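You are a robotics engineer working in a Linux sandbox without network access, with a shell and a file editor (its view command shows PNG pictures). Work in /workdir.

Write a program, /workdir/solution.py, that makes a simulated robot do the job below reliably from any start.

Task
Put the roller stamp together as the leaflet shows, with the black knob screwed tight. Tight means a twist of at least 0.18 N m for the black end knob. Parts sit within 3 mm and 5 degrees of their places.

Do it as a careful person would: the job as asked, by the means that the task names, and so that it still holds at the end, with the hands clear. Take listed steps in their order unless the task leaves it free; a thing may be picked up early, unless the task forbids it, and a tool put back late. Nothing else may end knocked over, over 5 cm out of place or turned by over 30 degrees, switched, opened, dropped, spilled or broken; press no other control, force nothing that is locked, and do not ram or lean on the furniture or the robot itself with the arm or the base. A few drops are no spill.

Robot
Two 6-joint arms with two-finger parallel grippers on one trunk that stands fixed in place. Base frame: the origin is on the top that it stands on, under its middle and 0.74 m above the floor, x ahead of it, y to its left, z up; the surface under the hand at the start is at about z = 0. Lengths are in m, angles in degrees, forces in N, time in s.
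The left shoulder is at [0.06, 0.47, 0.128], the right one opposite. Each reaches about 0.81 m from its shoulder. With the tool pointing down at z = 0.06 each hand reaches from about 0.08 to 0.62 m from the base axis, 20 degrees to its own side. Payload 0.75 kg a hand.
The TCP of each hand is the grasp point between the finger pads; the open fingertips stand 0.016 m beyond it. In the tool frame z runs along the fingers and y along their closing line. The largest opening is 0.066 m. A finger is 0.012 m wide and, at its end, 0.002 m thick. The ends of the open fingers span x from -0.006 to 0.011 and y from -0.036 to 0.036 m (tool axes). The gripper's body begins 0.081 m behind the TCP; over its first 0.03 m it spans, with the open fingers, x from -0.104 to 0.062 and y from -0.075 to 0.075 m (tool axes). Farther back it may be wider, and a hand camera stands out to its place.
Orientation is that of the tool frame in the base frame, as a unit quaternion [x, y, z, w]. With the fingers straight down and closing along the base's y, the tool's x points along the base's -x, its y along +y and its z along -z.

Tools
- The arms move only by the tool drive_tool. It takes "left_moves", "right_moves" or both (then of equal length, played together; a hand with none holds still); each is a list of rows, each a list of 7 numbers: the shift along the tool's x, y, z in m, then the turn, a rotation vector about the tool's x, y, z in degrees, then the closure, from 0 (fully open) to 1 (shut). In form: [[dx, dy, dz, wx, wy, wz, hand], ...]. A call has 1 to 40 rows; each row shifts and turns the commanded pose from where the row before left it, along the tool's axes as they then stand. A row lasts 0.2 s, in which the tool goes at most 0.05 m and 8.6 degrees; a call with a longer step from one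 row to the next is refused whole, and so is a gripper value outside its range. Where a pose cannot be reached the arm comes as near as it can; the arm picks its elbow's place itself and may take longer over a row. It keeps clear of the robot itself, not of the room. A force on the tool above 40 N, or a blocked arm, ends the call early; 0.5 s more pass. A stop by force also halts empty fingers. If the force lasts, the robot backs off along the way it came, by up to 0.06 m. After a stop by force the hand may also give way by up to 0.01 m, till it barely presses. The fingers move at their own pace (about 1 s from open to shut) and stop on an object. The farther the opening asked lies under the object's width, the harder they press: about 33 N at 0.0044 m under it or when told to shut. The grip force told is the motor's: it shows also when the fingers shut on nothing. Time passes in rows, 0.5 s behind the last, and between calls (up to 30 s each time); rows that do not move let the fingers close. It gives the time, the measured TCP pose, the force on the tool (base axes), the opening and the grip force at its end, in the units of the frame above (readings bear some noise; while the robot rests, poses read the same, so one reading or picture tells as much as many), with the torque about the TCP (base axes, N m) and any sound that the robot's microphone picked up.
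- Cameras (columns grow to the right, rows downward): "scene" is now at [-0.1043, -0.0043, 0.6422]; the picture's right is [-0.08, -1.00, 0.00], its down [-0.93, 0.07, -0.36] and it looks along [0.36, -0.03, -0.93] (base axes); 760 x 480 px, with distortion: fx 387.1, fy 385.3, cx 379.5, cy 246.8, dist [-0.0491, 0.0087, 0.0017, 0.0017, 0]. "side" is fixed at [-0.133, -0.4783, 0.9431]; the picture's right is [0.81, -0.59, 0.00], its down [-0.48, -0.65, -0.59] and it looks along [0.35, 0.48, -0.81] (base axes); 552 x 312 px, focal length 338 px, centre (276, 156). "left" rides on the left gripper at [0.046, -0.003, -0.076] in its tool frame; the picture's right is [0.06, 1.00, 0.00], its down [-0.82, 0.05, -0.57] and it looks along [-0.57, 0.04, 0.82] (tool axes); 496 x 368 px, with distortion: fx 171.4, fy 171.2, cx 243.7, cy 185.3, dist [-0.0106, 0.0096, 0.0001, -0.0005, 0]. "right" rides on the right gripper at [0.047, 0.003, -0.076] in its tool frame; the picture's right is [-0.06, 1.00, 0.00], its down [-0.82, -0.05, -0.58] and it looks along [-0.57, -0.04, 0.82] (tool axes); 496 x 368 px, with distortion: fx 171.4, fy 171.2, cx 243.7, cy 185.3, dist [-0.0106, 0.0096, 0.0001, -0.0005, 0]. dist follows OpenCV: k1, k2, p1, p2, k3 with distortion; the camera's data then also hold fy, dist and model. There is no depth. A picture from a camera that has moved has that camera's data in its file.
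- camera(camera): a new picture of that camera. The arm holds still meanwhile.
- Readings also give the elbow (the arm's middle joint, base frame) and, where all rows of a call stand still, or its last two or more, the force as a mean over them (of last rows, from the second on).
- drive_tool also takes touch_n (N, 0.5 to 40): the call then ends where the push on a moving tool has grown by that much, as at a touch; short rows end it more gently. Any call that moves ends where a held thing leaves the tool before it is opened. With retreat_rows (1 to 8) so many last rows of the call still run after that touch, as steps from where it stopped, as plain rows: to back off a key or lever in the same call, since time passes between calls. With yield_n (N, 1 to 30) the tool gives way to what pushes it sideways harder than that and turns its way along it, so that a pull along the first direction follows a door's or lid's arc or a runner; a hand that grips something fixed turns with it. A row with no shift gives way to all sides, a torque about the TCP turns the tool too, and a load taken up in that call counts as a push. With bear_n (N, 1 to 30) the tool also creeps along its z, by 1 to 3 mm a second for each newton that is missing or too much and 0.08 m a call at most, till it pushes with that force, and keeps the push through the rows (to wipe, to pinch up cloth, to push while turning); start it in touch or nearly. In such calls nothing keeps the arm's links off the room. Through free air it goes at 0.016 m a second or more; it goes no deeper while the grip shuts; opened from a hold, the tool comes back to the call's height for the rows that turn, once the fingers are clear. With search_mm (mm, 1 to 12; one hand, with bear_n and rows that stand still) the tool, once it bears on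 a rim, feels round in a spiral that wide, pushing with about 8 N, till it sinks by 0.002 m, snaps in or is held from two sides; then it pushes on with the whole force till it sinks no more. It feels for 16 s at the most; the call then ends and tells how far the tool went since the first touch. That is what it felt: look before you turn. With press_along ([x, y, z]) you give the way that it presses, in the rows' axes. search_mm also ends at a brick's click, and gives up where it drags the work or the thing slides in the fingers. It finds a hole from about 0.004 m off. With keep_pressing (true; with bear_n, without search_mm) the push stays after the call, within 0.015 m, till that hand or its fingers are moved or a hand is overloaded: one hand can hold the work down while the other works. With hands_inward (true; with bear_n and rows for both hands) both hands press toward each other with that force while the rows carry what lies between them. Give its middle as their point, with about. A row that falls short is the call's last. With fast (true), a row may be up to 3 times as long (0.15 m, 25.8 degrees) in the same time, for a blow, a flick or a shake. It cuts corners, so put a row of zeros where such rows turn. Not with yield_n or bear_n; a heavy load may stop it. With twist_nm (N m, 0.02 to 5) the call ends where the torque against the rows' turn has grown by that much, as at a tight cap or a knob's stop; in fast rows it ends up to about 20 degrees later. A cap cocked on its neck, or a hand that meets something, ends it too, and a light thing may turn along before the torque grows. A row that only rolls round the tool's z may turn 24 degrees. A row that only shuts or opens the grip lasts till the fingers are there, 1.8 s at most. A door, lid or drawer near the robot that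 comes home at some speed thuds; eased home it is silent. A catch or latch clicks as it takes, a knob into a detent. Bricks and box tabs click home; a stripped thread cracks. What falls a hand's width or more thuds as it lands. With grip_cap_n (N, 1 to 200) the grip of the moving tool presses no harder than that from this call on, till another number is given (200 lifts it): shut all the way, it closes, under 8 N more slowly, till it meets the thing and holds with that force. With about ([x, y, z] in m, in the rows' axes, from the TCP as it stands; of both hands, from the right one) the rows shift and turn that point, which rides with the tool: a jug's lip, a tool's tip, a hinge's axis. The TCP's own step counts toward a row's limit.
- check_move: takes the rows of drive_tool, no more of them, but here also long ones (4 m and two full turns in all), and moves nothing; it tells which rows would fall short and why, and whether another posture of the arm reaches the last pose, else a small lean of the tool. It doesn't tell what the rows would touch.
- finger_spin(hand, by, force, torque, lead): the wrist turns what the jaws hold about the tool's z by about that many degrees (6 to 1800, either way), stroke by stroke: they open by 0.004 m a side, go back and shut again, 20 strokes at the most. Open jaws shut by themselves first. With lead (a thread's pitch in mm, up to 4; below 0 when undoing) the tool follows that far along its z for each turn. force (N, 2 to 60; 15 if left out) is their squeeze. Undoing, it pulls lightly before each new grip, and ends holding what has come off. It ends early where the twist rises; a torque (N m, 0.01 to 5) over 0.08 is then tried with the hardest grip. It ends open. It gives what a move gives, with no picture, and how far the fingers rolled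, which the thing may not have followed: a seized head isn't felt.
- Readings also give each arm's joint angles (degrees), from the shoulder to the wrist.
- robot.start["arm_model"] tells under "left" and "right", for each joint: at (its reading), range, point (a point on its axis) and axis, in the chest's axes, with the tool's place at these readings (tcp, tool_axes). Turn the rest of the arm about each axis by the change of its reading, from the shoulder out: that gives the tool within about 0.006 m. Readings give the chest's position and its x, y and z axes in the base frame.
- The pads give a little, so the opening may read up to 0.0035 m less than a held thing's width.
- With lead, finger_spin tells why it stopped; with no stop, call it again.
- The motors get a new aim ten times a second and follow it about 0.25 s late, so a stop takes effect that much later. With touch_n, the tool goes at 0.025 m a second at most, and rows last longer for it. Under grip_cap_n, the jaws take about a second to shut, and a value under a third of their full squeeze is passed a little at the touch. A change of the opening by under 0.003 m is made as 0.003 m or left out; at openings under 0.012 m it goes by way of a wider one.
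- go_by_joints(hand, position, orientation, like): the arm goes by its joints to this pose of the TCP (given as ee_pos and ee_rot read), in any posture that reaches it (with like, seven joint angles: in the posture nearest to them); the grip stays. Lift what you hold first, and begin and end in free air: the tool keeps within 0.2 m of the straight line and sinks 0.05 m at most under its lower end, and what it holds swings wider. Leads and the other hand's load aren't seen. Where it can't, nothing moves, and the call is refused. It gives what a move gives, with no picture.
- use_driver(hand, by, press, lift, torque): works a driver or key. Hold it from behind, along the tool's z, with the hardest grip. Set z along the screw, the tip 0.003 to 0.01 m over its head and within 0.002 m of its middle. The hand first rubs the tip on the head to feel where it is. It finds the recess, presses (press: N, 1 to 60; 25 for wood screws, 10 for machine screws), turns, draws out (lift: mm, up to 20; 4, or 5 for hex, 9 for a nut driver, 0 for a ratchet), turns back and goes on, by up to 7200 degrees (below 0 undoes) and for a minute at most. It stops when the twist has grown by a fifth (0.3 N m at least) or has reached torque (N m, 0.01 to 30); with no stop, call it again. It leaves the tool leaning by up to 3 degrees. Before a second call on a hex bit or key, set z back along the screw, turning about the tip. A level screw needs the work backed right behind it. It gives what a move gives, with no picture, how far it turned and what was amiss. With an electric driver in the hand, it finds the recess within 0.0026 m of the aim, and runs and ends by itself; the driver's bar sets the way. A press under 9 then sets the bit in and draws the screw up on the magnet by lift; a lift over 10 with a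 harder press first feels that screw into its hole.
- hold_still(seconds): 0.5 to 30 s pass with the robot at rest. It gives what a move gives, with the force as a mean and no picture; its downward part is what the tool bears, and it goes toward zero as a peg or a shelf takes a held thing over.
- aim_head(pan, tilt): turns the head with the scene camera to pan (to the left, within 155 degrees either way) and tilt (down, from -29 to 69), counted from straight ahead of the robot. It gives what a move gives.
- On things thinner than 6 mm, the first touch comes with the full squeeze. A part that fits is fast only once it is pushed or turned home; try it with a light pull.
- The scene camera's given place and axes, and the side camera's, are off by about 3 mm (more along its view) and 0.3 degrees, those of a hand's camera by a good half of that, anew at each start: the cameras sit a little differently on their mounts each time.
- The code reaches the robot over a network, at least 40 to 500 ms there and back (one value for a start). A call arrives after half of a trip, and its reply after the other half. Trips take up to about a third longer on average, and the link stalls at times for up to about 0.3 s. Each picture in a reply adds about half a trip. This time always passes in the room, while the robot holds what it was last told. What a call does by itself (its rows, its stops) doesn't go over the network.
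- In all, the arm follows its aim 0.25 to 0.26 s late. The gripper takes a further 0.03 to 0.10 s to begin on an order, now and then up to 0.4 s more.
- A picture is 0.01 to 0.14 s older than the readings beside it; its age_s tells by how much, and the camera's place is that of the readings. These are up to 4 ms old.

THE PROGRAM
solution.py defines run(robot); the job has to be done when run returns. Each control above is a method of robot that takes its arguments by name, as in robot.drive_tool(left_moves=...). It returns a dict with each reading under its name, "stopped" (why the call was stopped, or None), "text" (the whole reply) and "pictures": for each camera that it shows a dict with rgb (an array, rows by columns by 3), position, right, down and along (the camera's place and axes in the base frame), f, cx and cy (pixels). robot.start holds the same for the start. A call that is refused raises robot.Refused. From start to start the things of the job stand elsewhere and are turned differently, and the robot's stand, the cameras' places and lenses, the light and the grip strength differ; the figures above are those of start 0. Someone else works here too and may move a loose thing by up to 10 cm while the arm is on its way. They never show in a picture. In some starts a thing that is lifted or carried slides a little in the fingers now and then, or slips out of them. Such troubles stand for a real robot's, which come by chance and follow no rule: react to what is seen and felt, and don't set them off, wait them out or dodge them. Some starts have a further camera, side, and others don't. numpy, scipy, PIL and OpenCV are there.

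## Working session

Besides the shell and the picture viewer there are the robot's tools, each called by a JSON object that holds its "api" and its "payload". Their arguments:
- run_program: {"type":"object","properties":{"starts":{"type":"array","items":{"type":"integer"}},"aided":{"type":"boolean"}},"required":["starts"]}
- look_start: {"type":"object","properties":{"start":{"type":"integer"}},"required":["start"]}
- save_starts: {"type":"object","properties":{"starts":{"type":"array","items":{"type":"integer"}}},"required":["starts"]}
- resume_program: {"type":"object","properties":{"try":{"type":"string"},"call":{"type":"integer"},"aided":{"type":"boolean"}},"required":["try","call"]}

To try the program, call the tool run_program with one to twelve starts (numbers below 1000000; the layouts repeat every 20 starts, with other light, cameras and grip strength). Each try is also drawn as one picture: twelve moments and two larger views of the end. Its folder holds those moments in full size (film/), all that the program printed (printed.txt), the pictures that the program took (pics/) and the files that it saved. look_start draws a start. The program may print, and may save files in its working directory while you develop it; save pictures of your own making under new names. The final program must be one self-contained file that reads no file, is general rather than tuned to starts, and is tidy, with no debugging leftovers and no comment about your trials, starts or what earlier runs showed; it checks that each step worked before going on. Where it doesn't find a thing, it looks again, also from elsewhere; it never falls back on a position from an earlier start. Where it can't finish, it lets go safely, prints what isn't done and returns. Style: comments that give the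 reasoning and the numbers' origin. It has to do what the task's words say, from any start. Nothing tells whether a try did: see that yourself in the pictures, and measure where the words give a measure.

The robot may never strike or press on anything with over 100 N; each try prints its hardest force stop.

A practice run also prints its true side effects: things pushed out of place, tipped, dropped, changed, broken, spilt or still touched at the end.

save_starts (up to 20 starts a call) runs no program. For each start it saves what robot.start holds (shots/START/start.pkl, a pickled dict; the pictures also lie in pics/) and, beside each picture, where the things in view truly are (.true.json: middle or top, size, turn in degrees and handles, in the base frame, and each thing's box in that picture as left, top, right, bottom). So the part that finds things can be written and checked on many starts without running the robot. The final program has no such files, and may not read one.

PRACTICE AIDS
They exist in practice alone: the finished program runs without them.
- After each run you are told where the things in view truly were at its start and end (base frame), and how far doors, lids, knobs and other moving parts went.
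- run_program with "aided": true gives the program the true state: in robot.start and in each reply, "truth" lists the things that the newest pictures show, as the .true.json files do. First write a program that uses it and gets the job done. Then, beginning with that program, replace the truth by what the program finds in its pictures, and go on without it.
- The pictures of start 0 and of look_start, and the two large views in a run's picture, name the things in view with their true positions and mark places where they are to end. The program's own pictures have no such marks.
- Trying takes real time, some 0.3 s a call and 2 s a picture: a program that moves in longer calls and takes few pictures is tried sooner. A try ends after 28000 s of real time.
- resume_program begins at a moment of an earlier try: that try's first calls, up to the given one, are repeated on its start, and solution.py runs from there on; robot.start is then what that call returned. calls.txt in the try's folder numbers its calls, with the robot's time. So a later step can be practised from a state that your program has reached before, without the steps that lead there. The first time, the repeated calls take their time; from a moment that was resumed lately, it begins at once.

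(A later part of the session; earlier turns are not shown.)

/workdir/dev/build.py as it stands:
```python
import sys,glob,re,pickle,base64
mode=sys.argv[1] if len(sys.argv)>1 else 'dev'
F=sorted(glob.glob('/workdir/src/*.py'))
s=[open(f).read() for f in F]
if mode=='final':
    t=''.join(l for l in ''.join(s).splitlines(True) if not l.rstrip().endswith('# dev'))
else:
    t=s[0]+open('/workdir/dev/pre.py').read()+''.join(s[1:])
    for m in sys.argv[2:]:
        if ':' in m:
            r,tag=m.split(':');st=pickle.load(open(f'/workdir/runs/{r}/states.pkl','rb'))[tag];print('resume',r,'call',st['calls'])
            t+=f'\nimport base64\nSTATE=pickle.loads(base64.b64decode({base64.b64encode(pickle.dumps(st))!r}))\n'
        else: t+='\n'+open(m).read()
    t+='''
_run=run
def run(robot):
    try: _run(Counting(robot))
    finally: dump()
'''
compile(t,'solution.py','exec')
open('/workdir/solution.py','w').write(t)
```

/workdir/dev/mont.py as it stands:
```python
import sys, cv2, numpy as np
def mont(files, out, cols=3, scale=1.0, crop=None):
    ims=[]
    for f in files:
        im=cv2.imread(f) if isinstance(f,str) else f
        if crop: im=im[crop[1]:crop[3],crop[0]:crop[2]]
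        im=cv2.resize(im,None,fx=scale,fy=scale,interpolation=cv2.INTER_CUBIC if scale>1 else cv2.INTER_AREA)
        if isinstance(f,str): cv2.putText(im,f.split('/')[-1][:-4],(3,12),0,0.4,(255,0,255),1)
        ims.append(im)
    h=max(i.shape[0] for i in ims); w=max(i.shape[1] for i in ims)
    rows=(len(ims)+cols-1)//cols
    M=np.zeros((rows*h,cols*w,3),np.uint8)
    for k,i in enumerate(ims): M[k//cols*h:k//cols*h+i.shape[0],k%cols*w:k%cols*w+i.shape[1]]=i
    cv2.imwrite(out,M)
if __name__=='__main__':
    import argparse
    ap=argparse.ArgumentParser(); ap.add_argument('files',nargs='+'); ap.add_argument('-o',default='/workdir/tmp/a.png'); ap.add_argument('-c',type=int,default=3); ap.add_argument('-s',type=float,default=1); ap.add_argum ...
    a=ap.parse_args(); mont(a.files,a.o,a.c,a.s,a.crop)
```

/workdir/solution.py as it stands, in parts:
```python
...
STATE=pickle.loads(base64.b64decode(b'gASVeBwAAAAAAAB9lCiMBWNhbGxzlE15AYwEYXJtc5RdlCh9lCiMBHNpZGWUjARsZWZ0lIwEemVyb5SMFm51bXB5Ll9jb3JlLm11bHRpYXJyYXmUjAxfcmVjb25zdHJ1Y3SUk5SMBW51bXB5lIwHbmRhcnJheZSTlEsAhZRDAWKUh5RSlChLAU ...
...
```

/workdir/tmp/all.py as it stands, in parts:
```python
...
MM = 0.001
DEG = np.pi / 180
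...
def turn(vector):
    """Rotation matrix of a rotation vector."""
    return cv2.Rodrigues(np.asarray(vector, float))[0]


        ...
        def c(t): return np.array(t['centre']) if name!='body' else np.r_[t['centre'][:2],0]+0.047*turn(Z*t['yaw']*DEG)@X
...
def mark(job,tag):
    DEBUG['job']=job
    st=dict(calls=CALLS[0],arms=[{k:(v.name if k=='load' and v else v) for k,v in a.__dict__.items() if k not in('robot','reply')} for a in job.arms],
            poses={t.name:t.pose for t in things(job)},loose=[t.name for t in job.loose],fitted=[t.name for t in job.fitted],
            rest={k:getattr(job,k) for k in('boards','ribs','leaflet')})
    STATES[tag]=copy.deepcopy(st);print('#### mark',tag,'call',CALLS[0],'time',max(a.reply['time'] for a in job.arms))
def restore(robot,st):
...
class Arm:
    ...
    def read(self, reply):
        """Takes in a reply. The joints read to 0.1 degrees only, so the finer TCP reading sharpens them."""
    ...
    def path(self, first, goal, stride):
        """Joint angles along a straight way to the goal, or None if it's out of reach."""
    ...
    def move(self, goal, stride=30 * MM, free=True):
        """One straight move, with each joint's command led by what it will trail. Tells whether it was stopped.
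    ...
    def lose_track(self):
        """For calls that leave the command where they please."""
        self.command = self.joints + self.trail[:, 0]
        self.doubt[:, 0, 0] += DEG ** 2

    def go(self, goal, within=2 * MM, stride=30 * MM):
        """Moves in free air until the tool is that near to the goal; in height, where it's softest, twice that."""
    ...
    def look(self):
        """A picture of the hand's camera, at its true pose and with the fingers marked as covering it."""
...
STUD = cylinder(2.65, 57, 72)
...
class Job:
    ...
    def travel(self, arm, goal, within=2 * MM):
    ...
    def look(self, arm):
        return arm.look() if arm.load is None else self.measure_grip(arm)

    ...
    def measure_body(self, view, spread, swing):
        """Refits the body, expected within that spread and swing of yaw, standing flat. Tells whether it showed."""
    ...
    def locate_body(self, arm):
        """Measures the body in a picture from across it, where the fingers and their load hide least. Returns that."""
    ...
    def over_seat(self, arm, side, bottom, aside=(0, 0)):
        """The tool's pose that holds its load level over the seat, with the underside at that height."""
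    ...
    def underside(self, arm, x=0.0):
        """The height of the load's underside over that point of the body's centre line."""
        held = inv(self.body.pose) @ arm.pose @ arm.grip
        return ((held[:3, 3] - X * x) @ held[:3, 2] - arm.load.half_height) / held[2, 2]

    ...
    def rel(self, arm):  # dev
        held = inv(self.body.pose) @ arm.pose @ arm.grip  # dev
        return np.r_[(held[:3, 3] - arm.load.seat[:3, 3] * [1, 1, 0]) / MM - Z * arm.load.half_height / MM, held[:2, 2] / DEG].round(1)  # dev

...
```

{"api": "resume_program", "payload": {"try": "015_start1", "call": 377, "aided": true}}

```text
start 1: the program ran to its end; ended at 705 s after 87 calls; force stops 0; side effects: rs nut is still touched; picture: runs/017_start1/film.png
truly, at the start (base frame, m): roller stamp body middle [0.187, 0.054, 0.036], turned -142.0 degrees; teal dot wheel middle [0.203, 0.326, 0.014], turned -66.0 degrees; white spacer middle [0.274, -0.16, 0.01], turned 66.0 degrees; yellow star wheel middle [0.337, 0.296, 0.015], turned 105.0 degrees; white spacer middle [0.297, -0.254, 0.013], turned -113.0 degrees; pink heart wheel middle [0.217, 0.189, 0.015], turned -140.0 degrees; side plate middle [0.201, -0.217, 0.012], turned 59.0 degrees; black end knob middle [0.181, -0.332, 0.017], turned -66.0 degrees; spacer board middle [0.254, -0.256, 0.009], turned -94.0 degrees; roller stamp leaflet middle [0.519, -0.103, 0.133], turned -90.0 degrees; wheel board middle [0.262, 0.225, 0.005], turned -95.0 degrees
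truly, at the end (base frame, m): roller stamp body middle [0.185, 0.056, 0.041], turned -131.0 degrees; teal dot wheel middle [0.153, 0.02, 0.016], turned -96.0 degrees; yellow star wheel middle [0.153, 0.019, 0.035], turned 13.0 degrees; pink heart wheel middle [0.153, 0.019, 0.055], turned -7.0 degrees; side plate middle [0.172, 0.041, 0.065], turned 49.0 degrees; black end knob middle [0.153, 0.02, 0.081], turned -33.0 degrees; wheel board middle [0.262, 0.225, 0.005], turned -95.0 degrees; spacer board middle [0.254, -0.256, 0.009], turned -94.0 degrees; roller stamp leaflet middle [0.519, -0.103, 0.133], turned -90.0 degrees
 0.11] tilt 0.0 | err [ 3.99 -0.91  0.11] true tilt 0 yaw err 0.8 | moved [ 0.87 -0.44 -0.01 -0.02 -0.02  0.48] | [0.51 0.57 0.84 0.2  0.2  0.45]
  [2] body body score 0.48 n 88 at [156.4   19.44   0.08] tilt 0.0 | err [ 4.4  -1.35  0.08] true tilt 0 yaw err 1.2 | moved [ 0.41 -0.44 -0.04  0.    0.    0.39] | [0.34 0.42 0.84 0.2  0.2  0.26]
  [3] held  score 0.30 n 86 at [ 0.41 -0.1  13.7 ] tilt 179.8 | moved [ 0.19 -0.01 -0.2   0.22 -0.56  0.01]
  [4] body body score 0.56 n 62 at [155.72  20.21   0.23] tilt 0.0 | err [ 3.73 -0.58  0.23] true tilt 0 yaw err 1.4 | moved [-0.68  0.77  0.15 -0.03 -0.03  0.25] | [0.65 0.67 0.69 0.2  0.2  0.34]
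peck [0. 0.] [ 1.1  0.3 75.6 -0.2 -0.2] to [-0.1 -0.2 71.3  0.2  0.4] [-0.3, 3.7, 13.6]
      true knob [ 1.15  1.37 80.  ] 1 -42.0 body [0.188, 0.052, 0.036] -140.0 0
peck [-1.  0.] [-0.7  0.1 74.8 -0.  -0.1] to [-0.7 -0.4 67.5 -0.1 -0.1] [1.0, 2.3, 6.3]
      true knob [ 1.1   0.26 76.  ] 0 -39.0 body [0.188, 0.053, 0.036] -137.0 0
peck [1. 0.] [ 1.   0.4 75.2  0.1 -0.1] to [ 1.8  0.1 68.4  0.2  0.2] [-0.9, 2.1, 2.7]
      true knob [ 1.09 -1.1  76.  ] 0 -34.0 body [0.184, 0.053, 0.036] -132.0 0
peck [0. 1.] [ 0.3  1.2 75.4 -0.2  0.1] to [ 0.1  1.2 68.1  0.3 -0.1] [0.4, 1.4, 1.7]
      true knob [ 0.42  0.47 76.  ] 0 -34.0 body [0.185, 0.053, 0.036] -133.0 0
peck [ 0. -1.] [ 0.2 -1.8 75.3  0.1  0.1] to [-0.3 -1.5 67.6  0.2  0.5] [-0.5, 5.0, 5.6]
      true knob [ 1.17  0.31 76.  ] 0 -33.0 body [0.184, 0.057, 0.036] -132.0 0
peck [-2.  0.] [-1.9  0.4 75.1 -0.1 -0.1] to [-2.3 -1.2 67.4  0.4  0.2] [1.2, 3.6, 5.3]
      true knob [ 1.09 -1.1  76.  ] 0 -33.0 body [0.186, 0.057, 0.036] -132.0 0
peck [2. 0.] [ 2.6 -0.  73.1  0.1 -0.3] to [ 1.5 -0.1 68.3  0.2  0.1] [0.4, 2.9, 2.1]
      true knob [ 1.16 -0.53 77.  ] 1 -33.0 body [0.183, 0.054, 0.036] -131.0 0
peck [0. 2.] [ 0.2  1.9 75.2 -0.1 -0.2] to [-0.2  0.6 67.5  0.1  0.2] [0.9, 7.4, 6.8]
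      true knob [ 1.17  0.31 76.  ] 0 -33.0 body [0.185, 0.055, 0.036] -132.0 0
peck [ 0. -2.] [ 0.8 -1.9 75.  -0.2 -0.1] to [-0.7 -2.9 67.4  0.3  0.1] [-1.5, -1.5, 2.6]
      true knob [ 1.16 -0.53 76.  ] 0 -32.0 body [0.183, 0.058, 0.036] -131.0 0
peck [0. 0.] [ 0.  -0.1 75.4 -0.1  0.1] to [-1.5  0.2 67.6  0.3 -0. ] [0.4, 2.7, 5.2]
      true knob [ 0.5   1.05 76.  ] 0 -33.0 body [0.185, 0.056, 0.036] -132.0 0
  [5] held  score 0.34 n 86 at [ 0.35 -0.13 13.64] tilt 178.8 | moved [-0.07 -0.04 -0.05 -0.58  1.23  0.02]
#### mark above call 464 time 704.8
#### mark end call 464 time 704.8
```

```bash
cd /workdir && cat > dev/r6.py <<'E'
KEEP=True
def tr(arm):
    v=arm.look();k=DEBUG['truth']['black end knob'][0];b=DEBUG['truth']['roller stamp body'][0]
    a=np.r_[b['centre'][:2],0]+0.048*turn(Z*b['yaw']*DEG)@X
    print('      true knob',(np.array(k['centre'])-a)@turn(Z*b['yaw']*DEG)/MM,k['tilt'],k['yaw'],'body',b['centre'],b['yaw'],b['tilt'])
def run(robot):
    job=restore(robot,STATE);arm=job.right
    job.locate_body(arm)
    side=0
    job.travel(arm,job.over_seat(arm,side,STUD.top+10*MM))
    job.measure_body(job.look(arm),1*MM,0.5*DEG)
    for a in [(0,0),(-1,0),(0,-1),(1,0),(0,1),(-1,-1)]:
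        a=np.array(a)*MM*0.7
        arm.go(job.over_seat(arm,side,STUD.top+3*MM,a),0.5*MM,5*MM)
        print('peck',a/MM,job.rel(arm),end=' ')
        arm.move(job.over_seat(arm,side,STUD.top-7*MM,a),2*MM,free=False)
        print('to',job.rel(arm),arm.reply['right_ft_force'])
        tr(arm)
        if job.underside(arm)<STUD.top-2.5*MM: break
        arm.move(job.over_seat(arm,side,STUD.top+3*MM,a),3*MM,free=False)
    mark(job,'engaged')
    def spin(**k):
        t=arm.reply['time']
        r=robot.finger_spin(hand='right',**k);arm.read(r);arm.lose_track();print(k,{k:v for k,v in r.items() if k in('stopped','fingers rolled','strokes','right_joint angles','right_gripper_width','right_torque','right_ft_force')},r['time']-t)
        print('rel',job.rel(arm));tr(arm)
    print(arm.joints/DEG)
    spin(by=60,lead=1.0)
    spin(by=60,lead=1.0)
    mark(job,'spun')
E
python dev/build.py dev dev/r6.py "015_start1:put knob"
```

```text
resume 015_start1 call 377
```

{"api": "resume_program", "payload": {"try": "015_start1", "call": 377, "aided": true}}

```text
start 1: the program ran to its end; ended at 730 s after 20 calls; force stops 0; side effects: rs plate is still touched; picture: runs/018_start1/film.png
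truly, at the start (base frame, m): roller stamp body middle [0.187, 0.054, 0.036], turned -142.0 degrees; teal dot wheel middle [0.203, 0.326, 0.014], turned -66.0 degrees; white spacer middle [0.274, -0.16, 0.01], turned 66.0 degrees; yellow star wheel middle [0.337, 0.296, 0.015], turned 105.0 degrees; white spacer middle [0.297, -0.254, 0.013], turned -113.0 degrees; pink heart wheel middle [0.217, 0.189, 0.015], turned -140.0 degrees; side plate middle [0.201, -0.217, 0.012], turned 59.0 degrees; black end knob middle [0.181, -0.332, 0.017], turned -66.0 degrees; spacer board middle [0.254, -0.256, 0.009], turned -94.0 degrees; roller stamp leaflet middle [0.519, -0.103, 0.133], turned -90.0 degrees; wheel board middle [0.262, 0.225, 0.005], turned -95.0 degrees
truly, at the end (base frame, m): roller stamp body middle [0.212, 0.04, 0.036], turned -156.0 degrees; teal dot wheel middle [0.169, 0.02, 0.01], turned -120.0 degrees; yellow star wheel middle [0.169, 0.02, 0.03], turned -11.0 degrees; pink heart wheel middle [0.169, 0.02, 0.05], turned -31.0 degrees; side plate middle [0.195, 0.032, 0.059], turned 24.0 degrees; black end knob middle [0.169, 0.02, 0.076], turned -100.0 degrees; wheel board middle [0.262, 0.225, 0.005], turned -95.0 degrees; spacer board middle [0.254, -0.256, 0.009], turned -94.0 degrees; roller stamp leaflet middle [0.519, -0.103, 0.133], turned -90.0 degrees
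  [0] held  score 0.43 n 86 at [ 0.22 -0.08 13.9 ] tilt 179.7 | moved [-0.72 -0.02  1.1  -0.05 -1.01 -0.  ]
  [1] body body score 0.48 n 82 at [155.93  19.55   0.07] tilt 0.0 | err [ 3.94 -1.24  0.07] true tilt 0 yaw err 0.8 | moved [ 0.81 -0.76 -0.05 -0.02 -0.01  0.49] | [0.48 0.56 0.84 0.2  0.2  0.42]
  [2] body body score 0.48 n 88 at [156.25  19.19   0.05] tilt 0.0 | err [ 4.26 -1.6   0.05] true tilt 0 yaw err 1.1 | moved [ 0.32 -0.36 -0.02  0.    0.    0.32] | [0.33 0.42 0.84 0.2  0.2  0.26]
  [3] held  score 0.31 n 86 at [ 0.32 -0.1  13.78] tilt 179.6 | moved [ 0.1  -0.02 -0.12  0.63 -0.34  0.01]
  [4] body body score 0.54 n 61 at [155.65  20.08   0.31] tilt 0.0 | err [ 3.65 -0.71  0.31] true tilt 0 yaw err 1.3 | moved [-0.6   0.89  0.26 -0.02 -0.03  0.25] | [0.67 0.69 0.7  0.2  0.2  0.36]
peck [0. 0.] [-0.4 -0.3 74.3  0.1 -0.1] to [ 0.2 -0.3 67.4  0.   0.1] [0.2, 2.7, 7.4]
      true knob [-0.49 -0.22 76.  ] 0 -42.0 body [0.188, 0.05, 0.036] -139.0 0
#### mark engaged call 393 time 621.3
[79.16 30.39 72.23  1.77 76.28 35.8 ]
{'by': 60, 'lead': 1.0} {'stopped': 'the arm has no room for the strokes', 'right_ft_force': [-1.5, -3.0, -0.4], 'right_torque': [0.03, -0.19, 0.02], 'right_gripper_width': 0.0243, 'right_joint angles': [79.0, 30.4, 0.0, 72.0, 2.4, 77.2, 175.1], 'fingers rolled': 52.0, 'strokes': 4} 36.30000000000007
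rel [ 2.4 -0.1 68.8 -1.4  0.8]
      true knob [ 0.75  0.44 76.  ] 0 -93.0 body [0.194, 0.038, 0.036] -155.0 0
{'by': 60, 'lead': 1.0} {'stopped': None, 'right_ft_force': [0.4, 3.4, 4.3], 'right_torque': [-0.01, -0.11, 0.04], 'right_gripper_width': 0.0656, 'right_joint angles': [79.1, 31.1, 0.0, 72.9, 3.3, 75.3, 145.7], 'fingers rolled': 3.0, 'strokes': 3} 71.89999999999998
rel [ 3.4 -4.  57.2 -1.8  1.3]
      true knob [-0.58  0.78 76.  ] 0 -100.0 body [0.212, 0.04, 0.036] -156.0 0
#### mark spun call 397 time 729.5
#### mark end call 397 time 729.5
```

View /workdir/runs/018_start1/film.png

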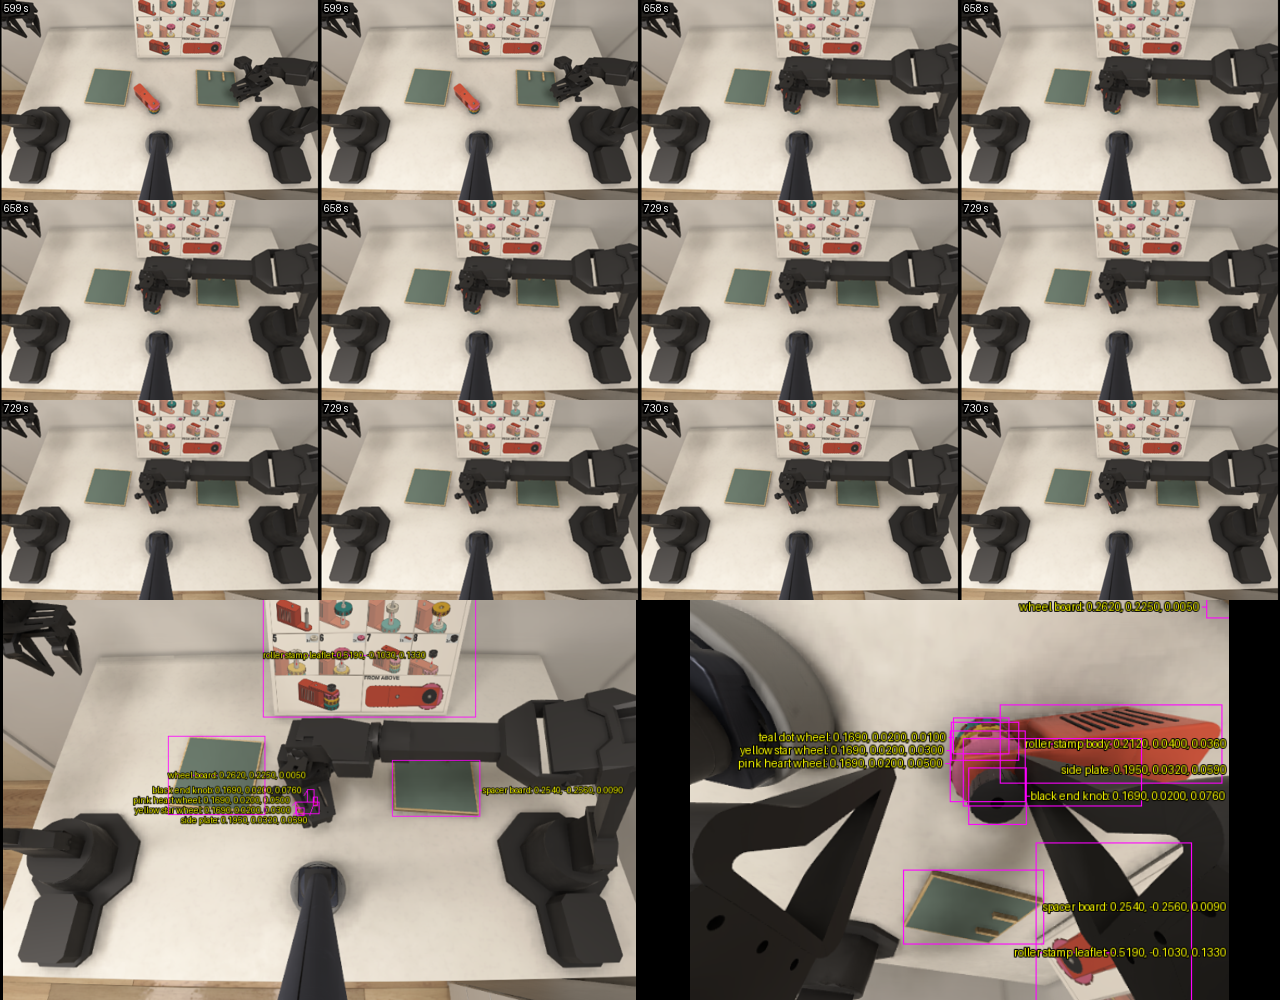

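```bash
cd /workdir && tail -22 runs/018_start1/calls.txt; ls runs/018_start1/pics runs/018_start1/film; python dev/mont.py $(ls runs/018_start1/pics/*.png | tail -4) -c 2 -s 1.5
```

```text
376 599.4 s drive_tool
377 599.7 s camera
378 601.5 s drive_tool
379 605.7 s drive_tool
380 606.7 s drive_tool
381 607.0 s camera
382 610.1 s drive_tool
383 611.2 s drive_tool
384 612.3 s drive_tool
385 612.6 s camera
386 614.1 s drive_tool
387 615.2 s drive_tool
388 616.2 s drive_tool
389 617.3 s drive_tool
390 618.3 s drive_tool
391 619.4 s drive_tool
392 621.3 s drive_tool
393 621.6 s camera
394 657.6 s finger_spin
395 657.9 s camera
396 729.5 s finger_spin
397 729.9 s camera
runs/018_start1/film:
00_599s.png
01_599s.png
02_658s.png
03_658s.png
04_658s.png
05_658s.png
06_729s.png
07_729s.png
08_729s.png
09_729s.png
10_730s.png
11_730s.png

runs/018_start1/pics:
429_right.json
429_right.png
433_right.json
433_right.png
437_right.json
437_right.png
445_right.json
445_right.png
448_right.json
448_right.png
451_right.json
451_right.png
```

View /workdir/tmp/a.png

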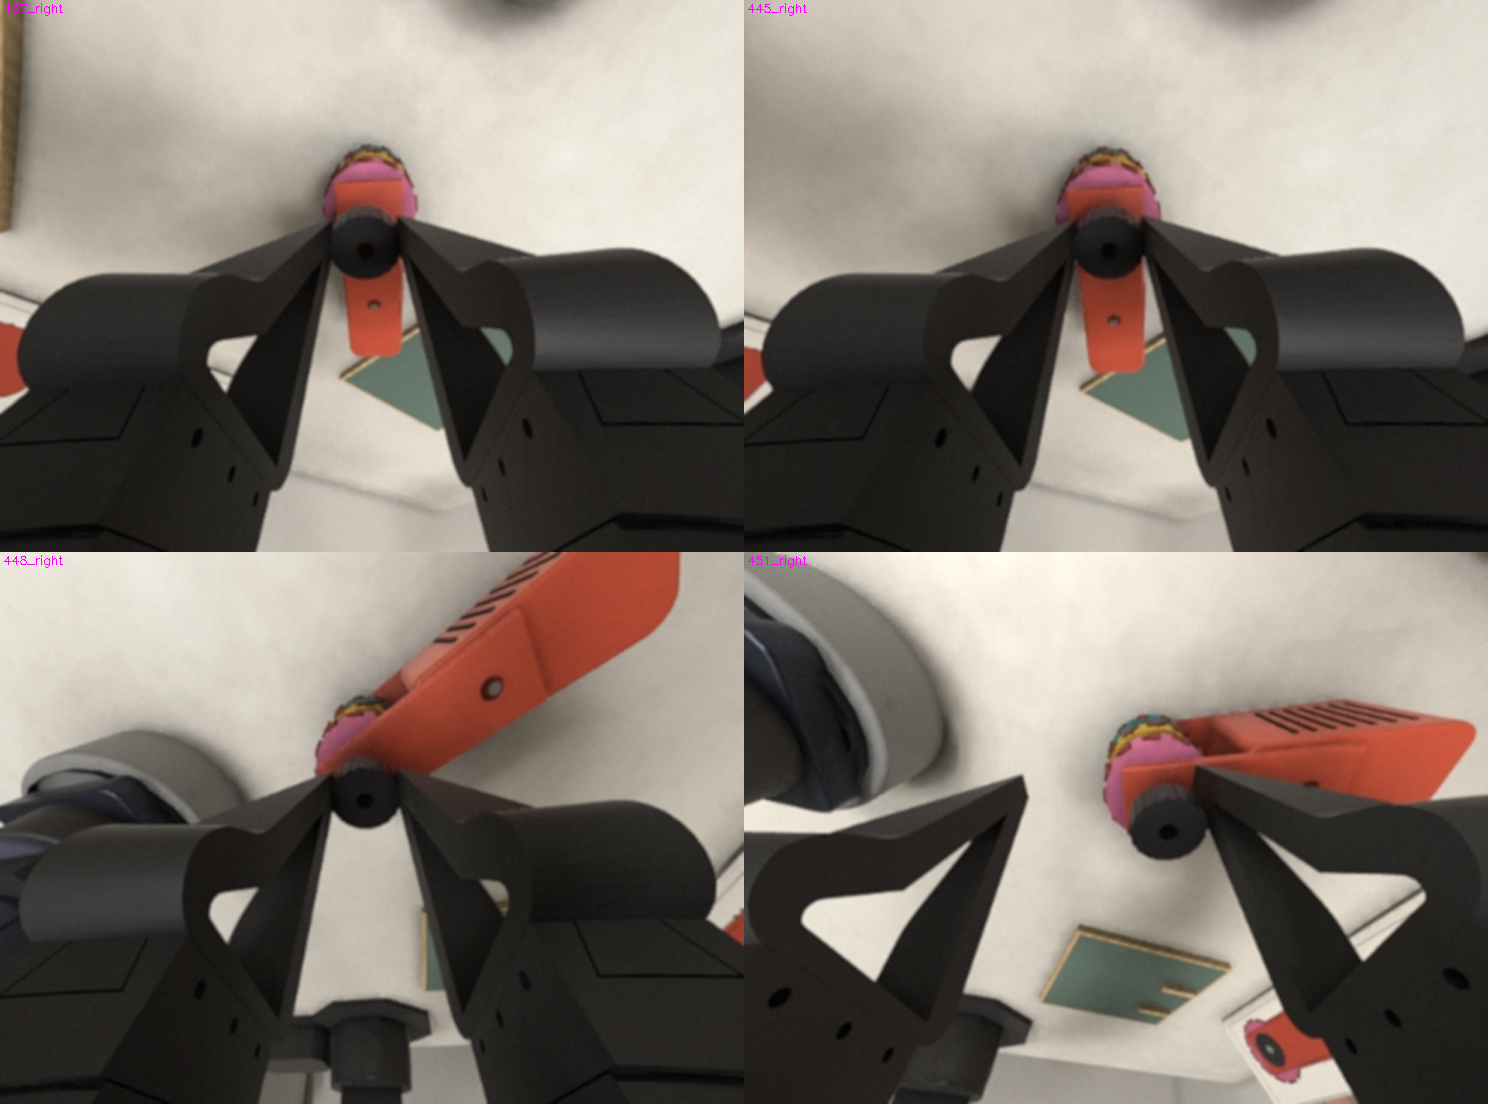

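```bash
cd /workdir && python - <<'E'
import json,glob,numpy as np,cv2,sys
sys.path.insert(0,'dev');from mont import mont
ims=[]
for s in range(20):
    T={}
    for f in glob.glob(f'/workdir/shots/{s}/pics/*.true.json'):
        for t in json.load(open(f))['things']: T[(t['name'],tuple(t['centre']))]=t
    print(s,[(t['name'].split()[-1][:4],round(t['centre'][2]*1000),t['tilt']) for t in T.values() if not any(k in t['name'] for k in('board','body','leaflet')) ])
for s in (17,11,14,16,19,5,4,6):
    d=json.load(open(f'/workdir/shots/{s}/pics/000_scene.true.json'))
    b=[t for t in d['things'] if t['name']=='spacer board'][0]['box'];c=((b[0]+b[2])//2,(b[1]+b[3])//2)
    im=cv2.imread(f'/workdir/shots/{s}/pics/000_scene.png')[int(c[1])-70:int(c[1])+70,int(c[0])-80:int(c[0])+80]
    im=cv2.resize(im,None,fx=3,fy=3,interpolation=cv2.INTER_CUBIC);cv2.putText(im,str(s),(5,20),0,.7,(255,0,255),2);ims.append(im)
mont(ims,'tmp/a.png',4)
E
```

```text
0 [('whee', 15, 0), ('spac', 13, 0), ('whee', 15, 0), ('spac', 13, 0), ('whee', 14, 20), ('plat', 19, 10), ('knob', 17, 0)]
1 [('whee', 14, 20), ('spac', 10, 28), ('whee', 15, 0), ('spac', 13, 0), ('whee', 15, 0), ('plat', 12, 0), ('knob', 17, 0)]
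2 [('whee', 14, 21), ('spac', 13, 0), ('whee', 15, 0), ('spac', 13, 0), ('whee', 15, 0), ('plat', 12, 0), ('knob', 17, 0)]
3 [('whee', 15, 0), ('spac', 13, 0), ('whee', 15, 0), ('spac', 13, 0), ('whee', 15, 0), ('plat', 10, 12), ('knob', 17, 0)]
4 [('whee', 15, 0), ('spac', 13, 0), ('whee', 12, 17), ('spac', 13, 0), ('whee', 12, 17), ('plat', 12, 0), ('knob', 12, 90)]
5 [('whee', 13, 20), ('spac', 13, 0), ('whee', 13, 21), ('spac', 11, 31), ('whee', 15, 0), ('plat', 12, 0), ('knob', 12, 90)]
6 [('whee', 14, 23), ('spac', 9, 23), ('whee', 15, 0), ('spac', 13, 0), ('whee', 15, 0), ('plat', 8, 19), ('knob', 8, 180)]
7 [('whee', 15, 0), ('spac', 13, 0), ('whee', 15, 0), ('spac', 13, 0), ('whee', 15, 0), ('plat', 19, 10), ('knob', 17, 0)]
8 [('whee', 15, 0), ('spac', 13, 0), ('whee', 15, 0), ('spac', 10, 27), ('whee', 15, 0), ('plat', 12, 0), ('knob', 17, 0)]
9 [('whee', 15, 0), ('spac', 13, 0), ('whee', 15, 0), ('spac', 13, 0), ('whee', 15, 0), ('plat', 10, 10), ('knob', 17, 0)]
10 [('whee', 15, 0), ('spac', 13, 0), ('whee', 15, 0), ('spac', 13, 0), ('whee', 13, 20), ('plat', 20, 0), ('knob', 17, 0)]
11 [('whee', 12, 16), ('spac', 11, 35), ('whee', 15, 0), ('spac', 13, 0), ('whee', 15, 0), ('plat', 17, 20), ('knob', 17, 0)]
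12 [('whee', 15, 0), ('spac', 13, 0), ('whee', 15, 0), ('spac', 13, 0), ('whee', 15, 0), ('plat', 12, 0), ('knob', 17, 0)]
13 [('whee', 15, 0), ('spac', 13, 0), ('whee', 13, 19), ('spac', 13, 0), ('whee', 15, 0), ('plat', 19, 12), ('knob', 17, 0)]
14 [('whee', 15, 0), ('spac', 13, 0), ('whee', 15, 0), ('spac', 11, 34), ('whee', 15, 0), ('plat', 10, 9), ('knob', 17, 0)]
15 [('whee', 15, 0), ('spac', 13, 0), ('whee', 15, 0), ('spac', 13, 0), ('whee', 15, 0), ('plat', 16, 8), ('knob', 17, 0)]
16 [('whee', 15, 0), ('spac', 13, 0), ('whee', 15, 0), ('spac', 12, 40), ('whee', 15, 0), ('plat', 14, 24), ('knob', 12, 90)]
17 [('whee', 15, 0), ('spac', 13, 0), ('whee', 12, 16), ('spac', 13, 0), ('whee', 15, 0), ('plat', 20, 0), ('knob', 17, 0)]
18 [('whee', 15, 0), ('spac', 13, 0), ('whee', 12, 16), ('spac', 4, 0), ('whee', 15, 0), ('plat', 10, 10), ('knob', 17, 0)]
19 [('whee', 15, 0), ('spac', 10, 27), ('whee', 15, 0), ('spac', 13, 0), ('whee', 15, 0), ('plat', 15, 8), ('knob', 11, 46)]
```

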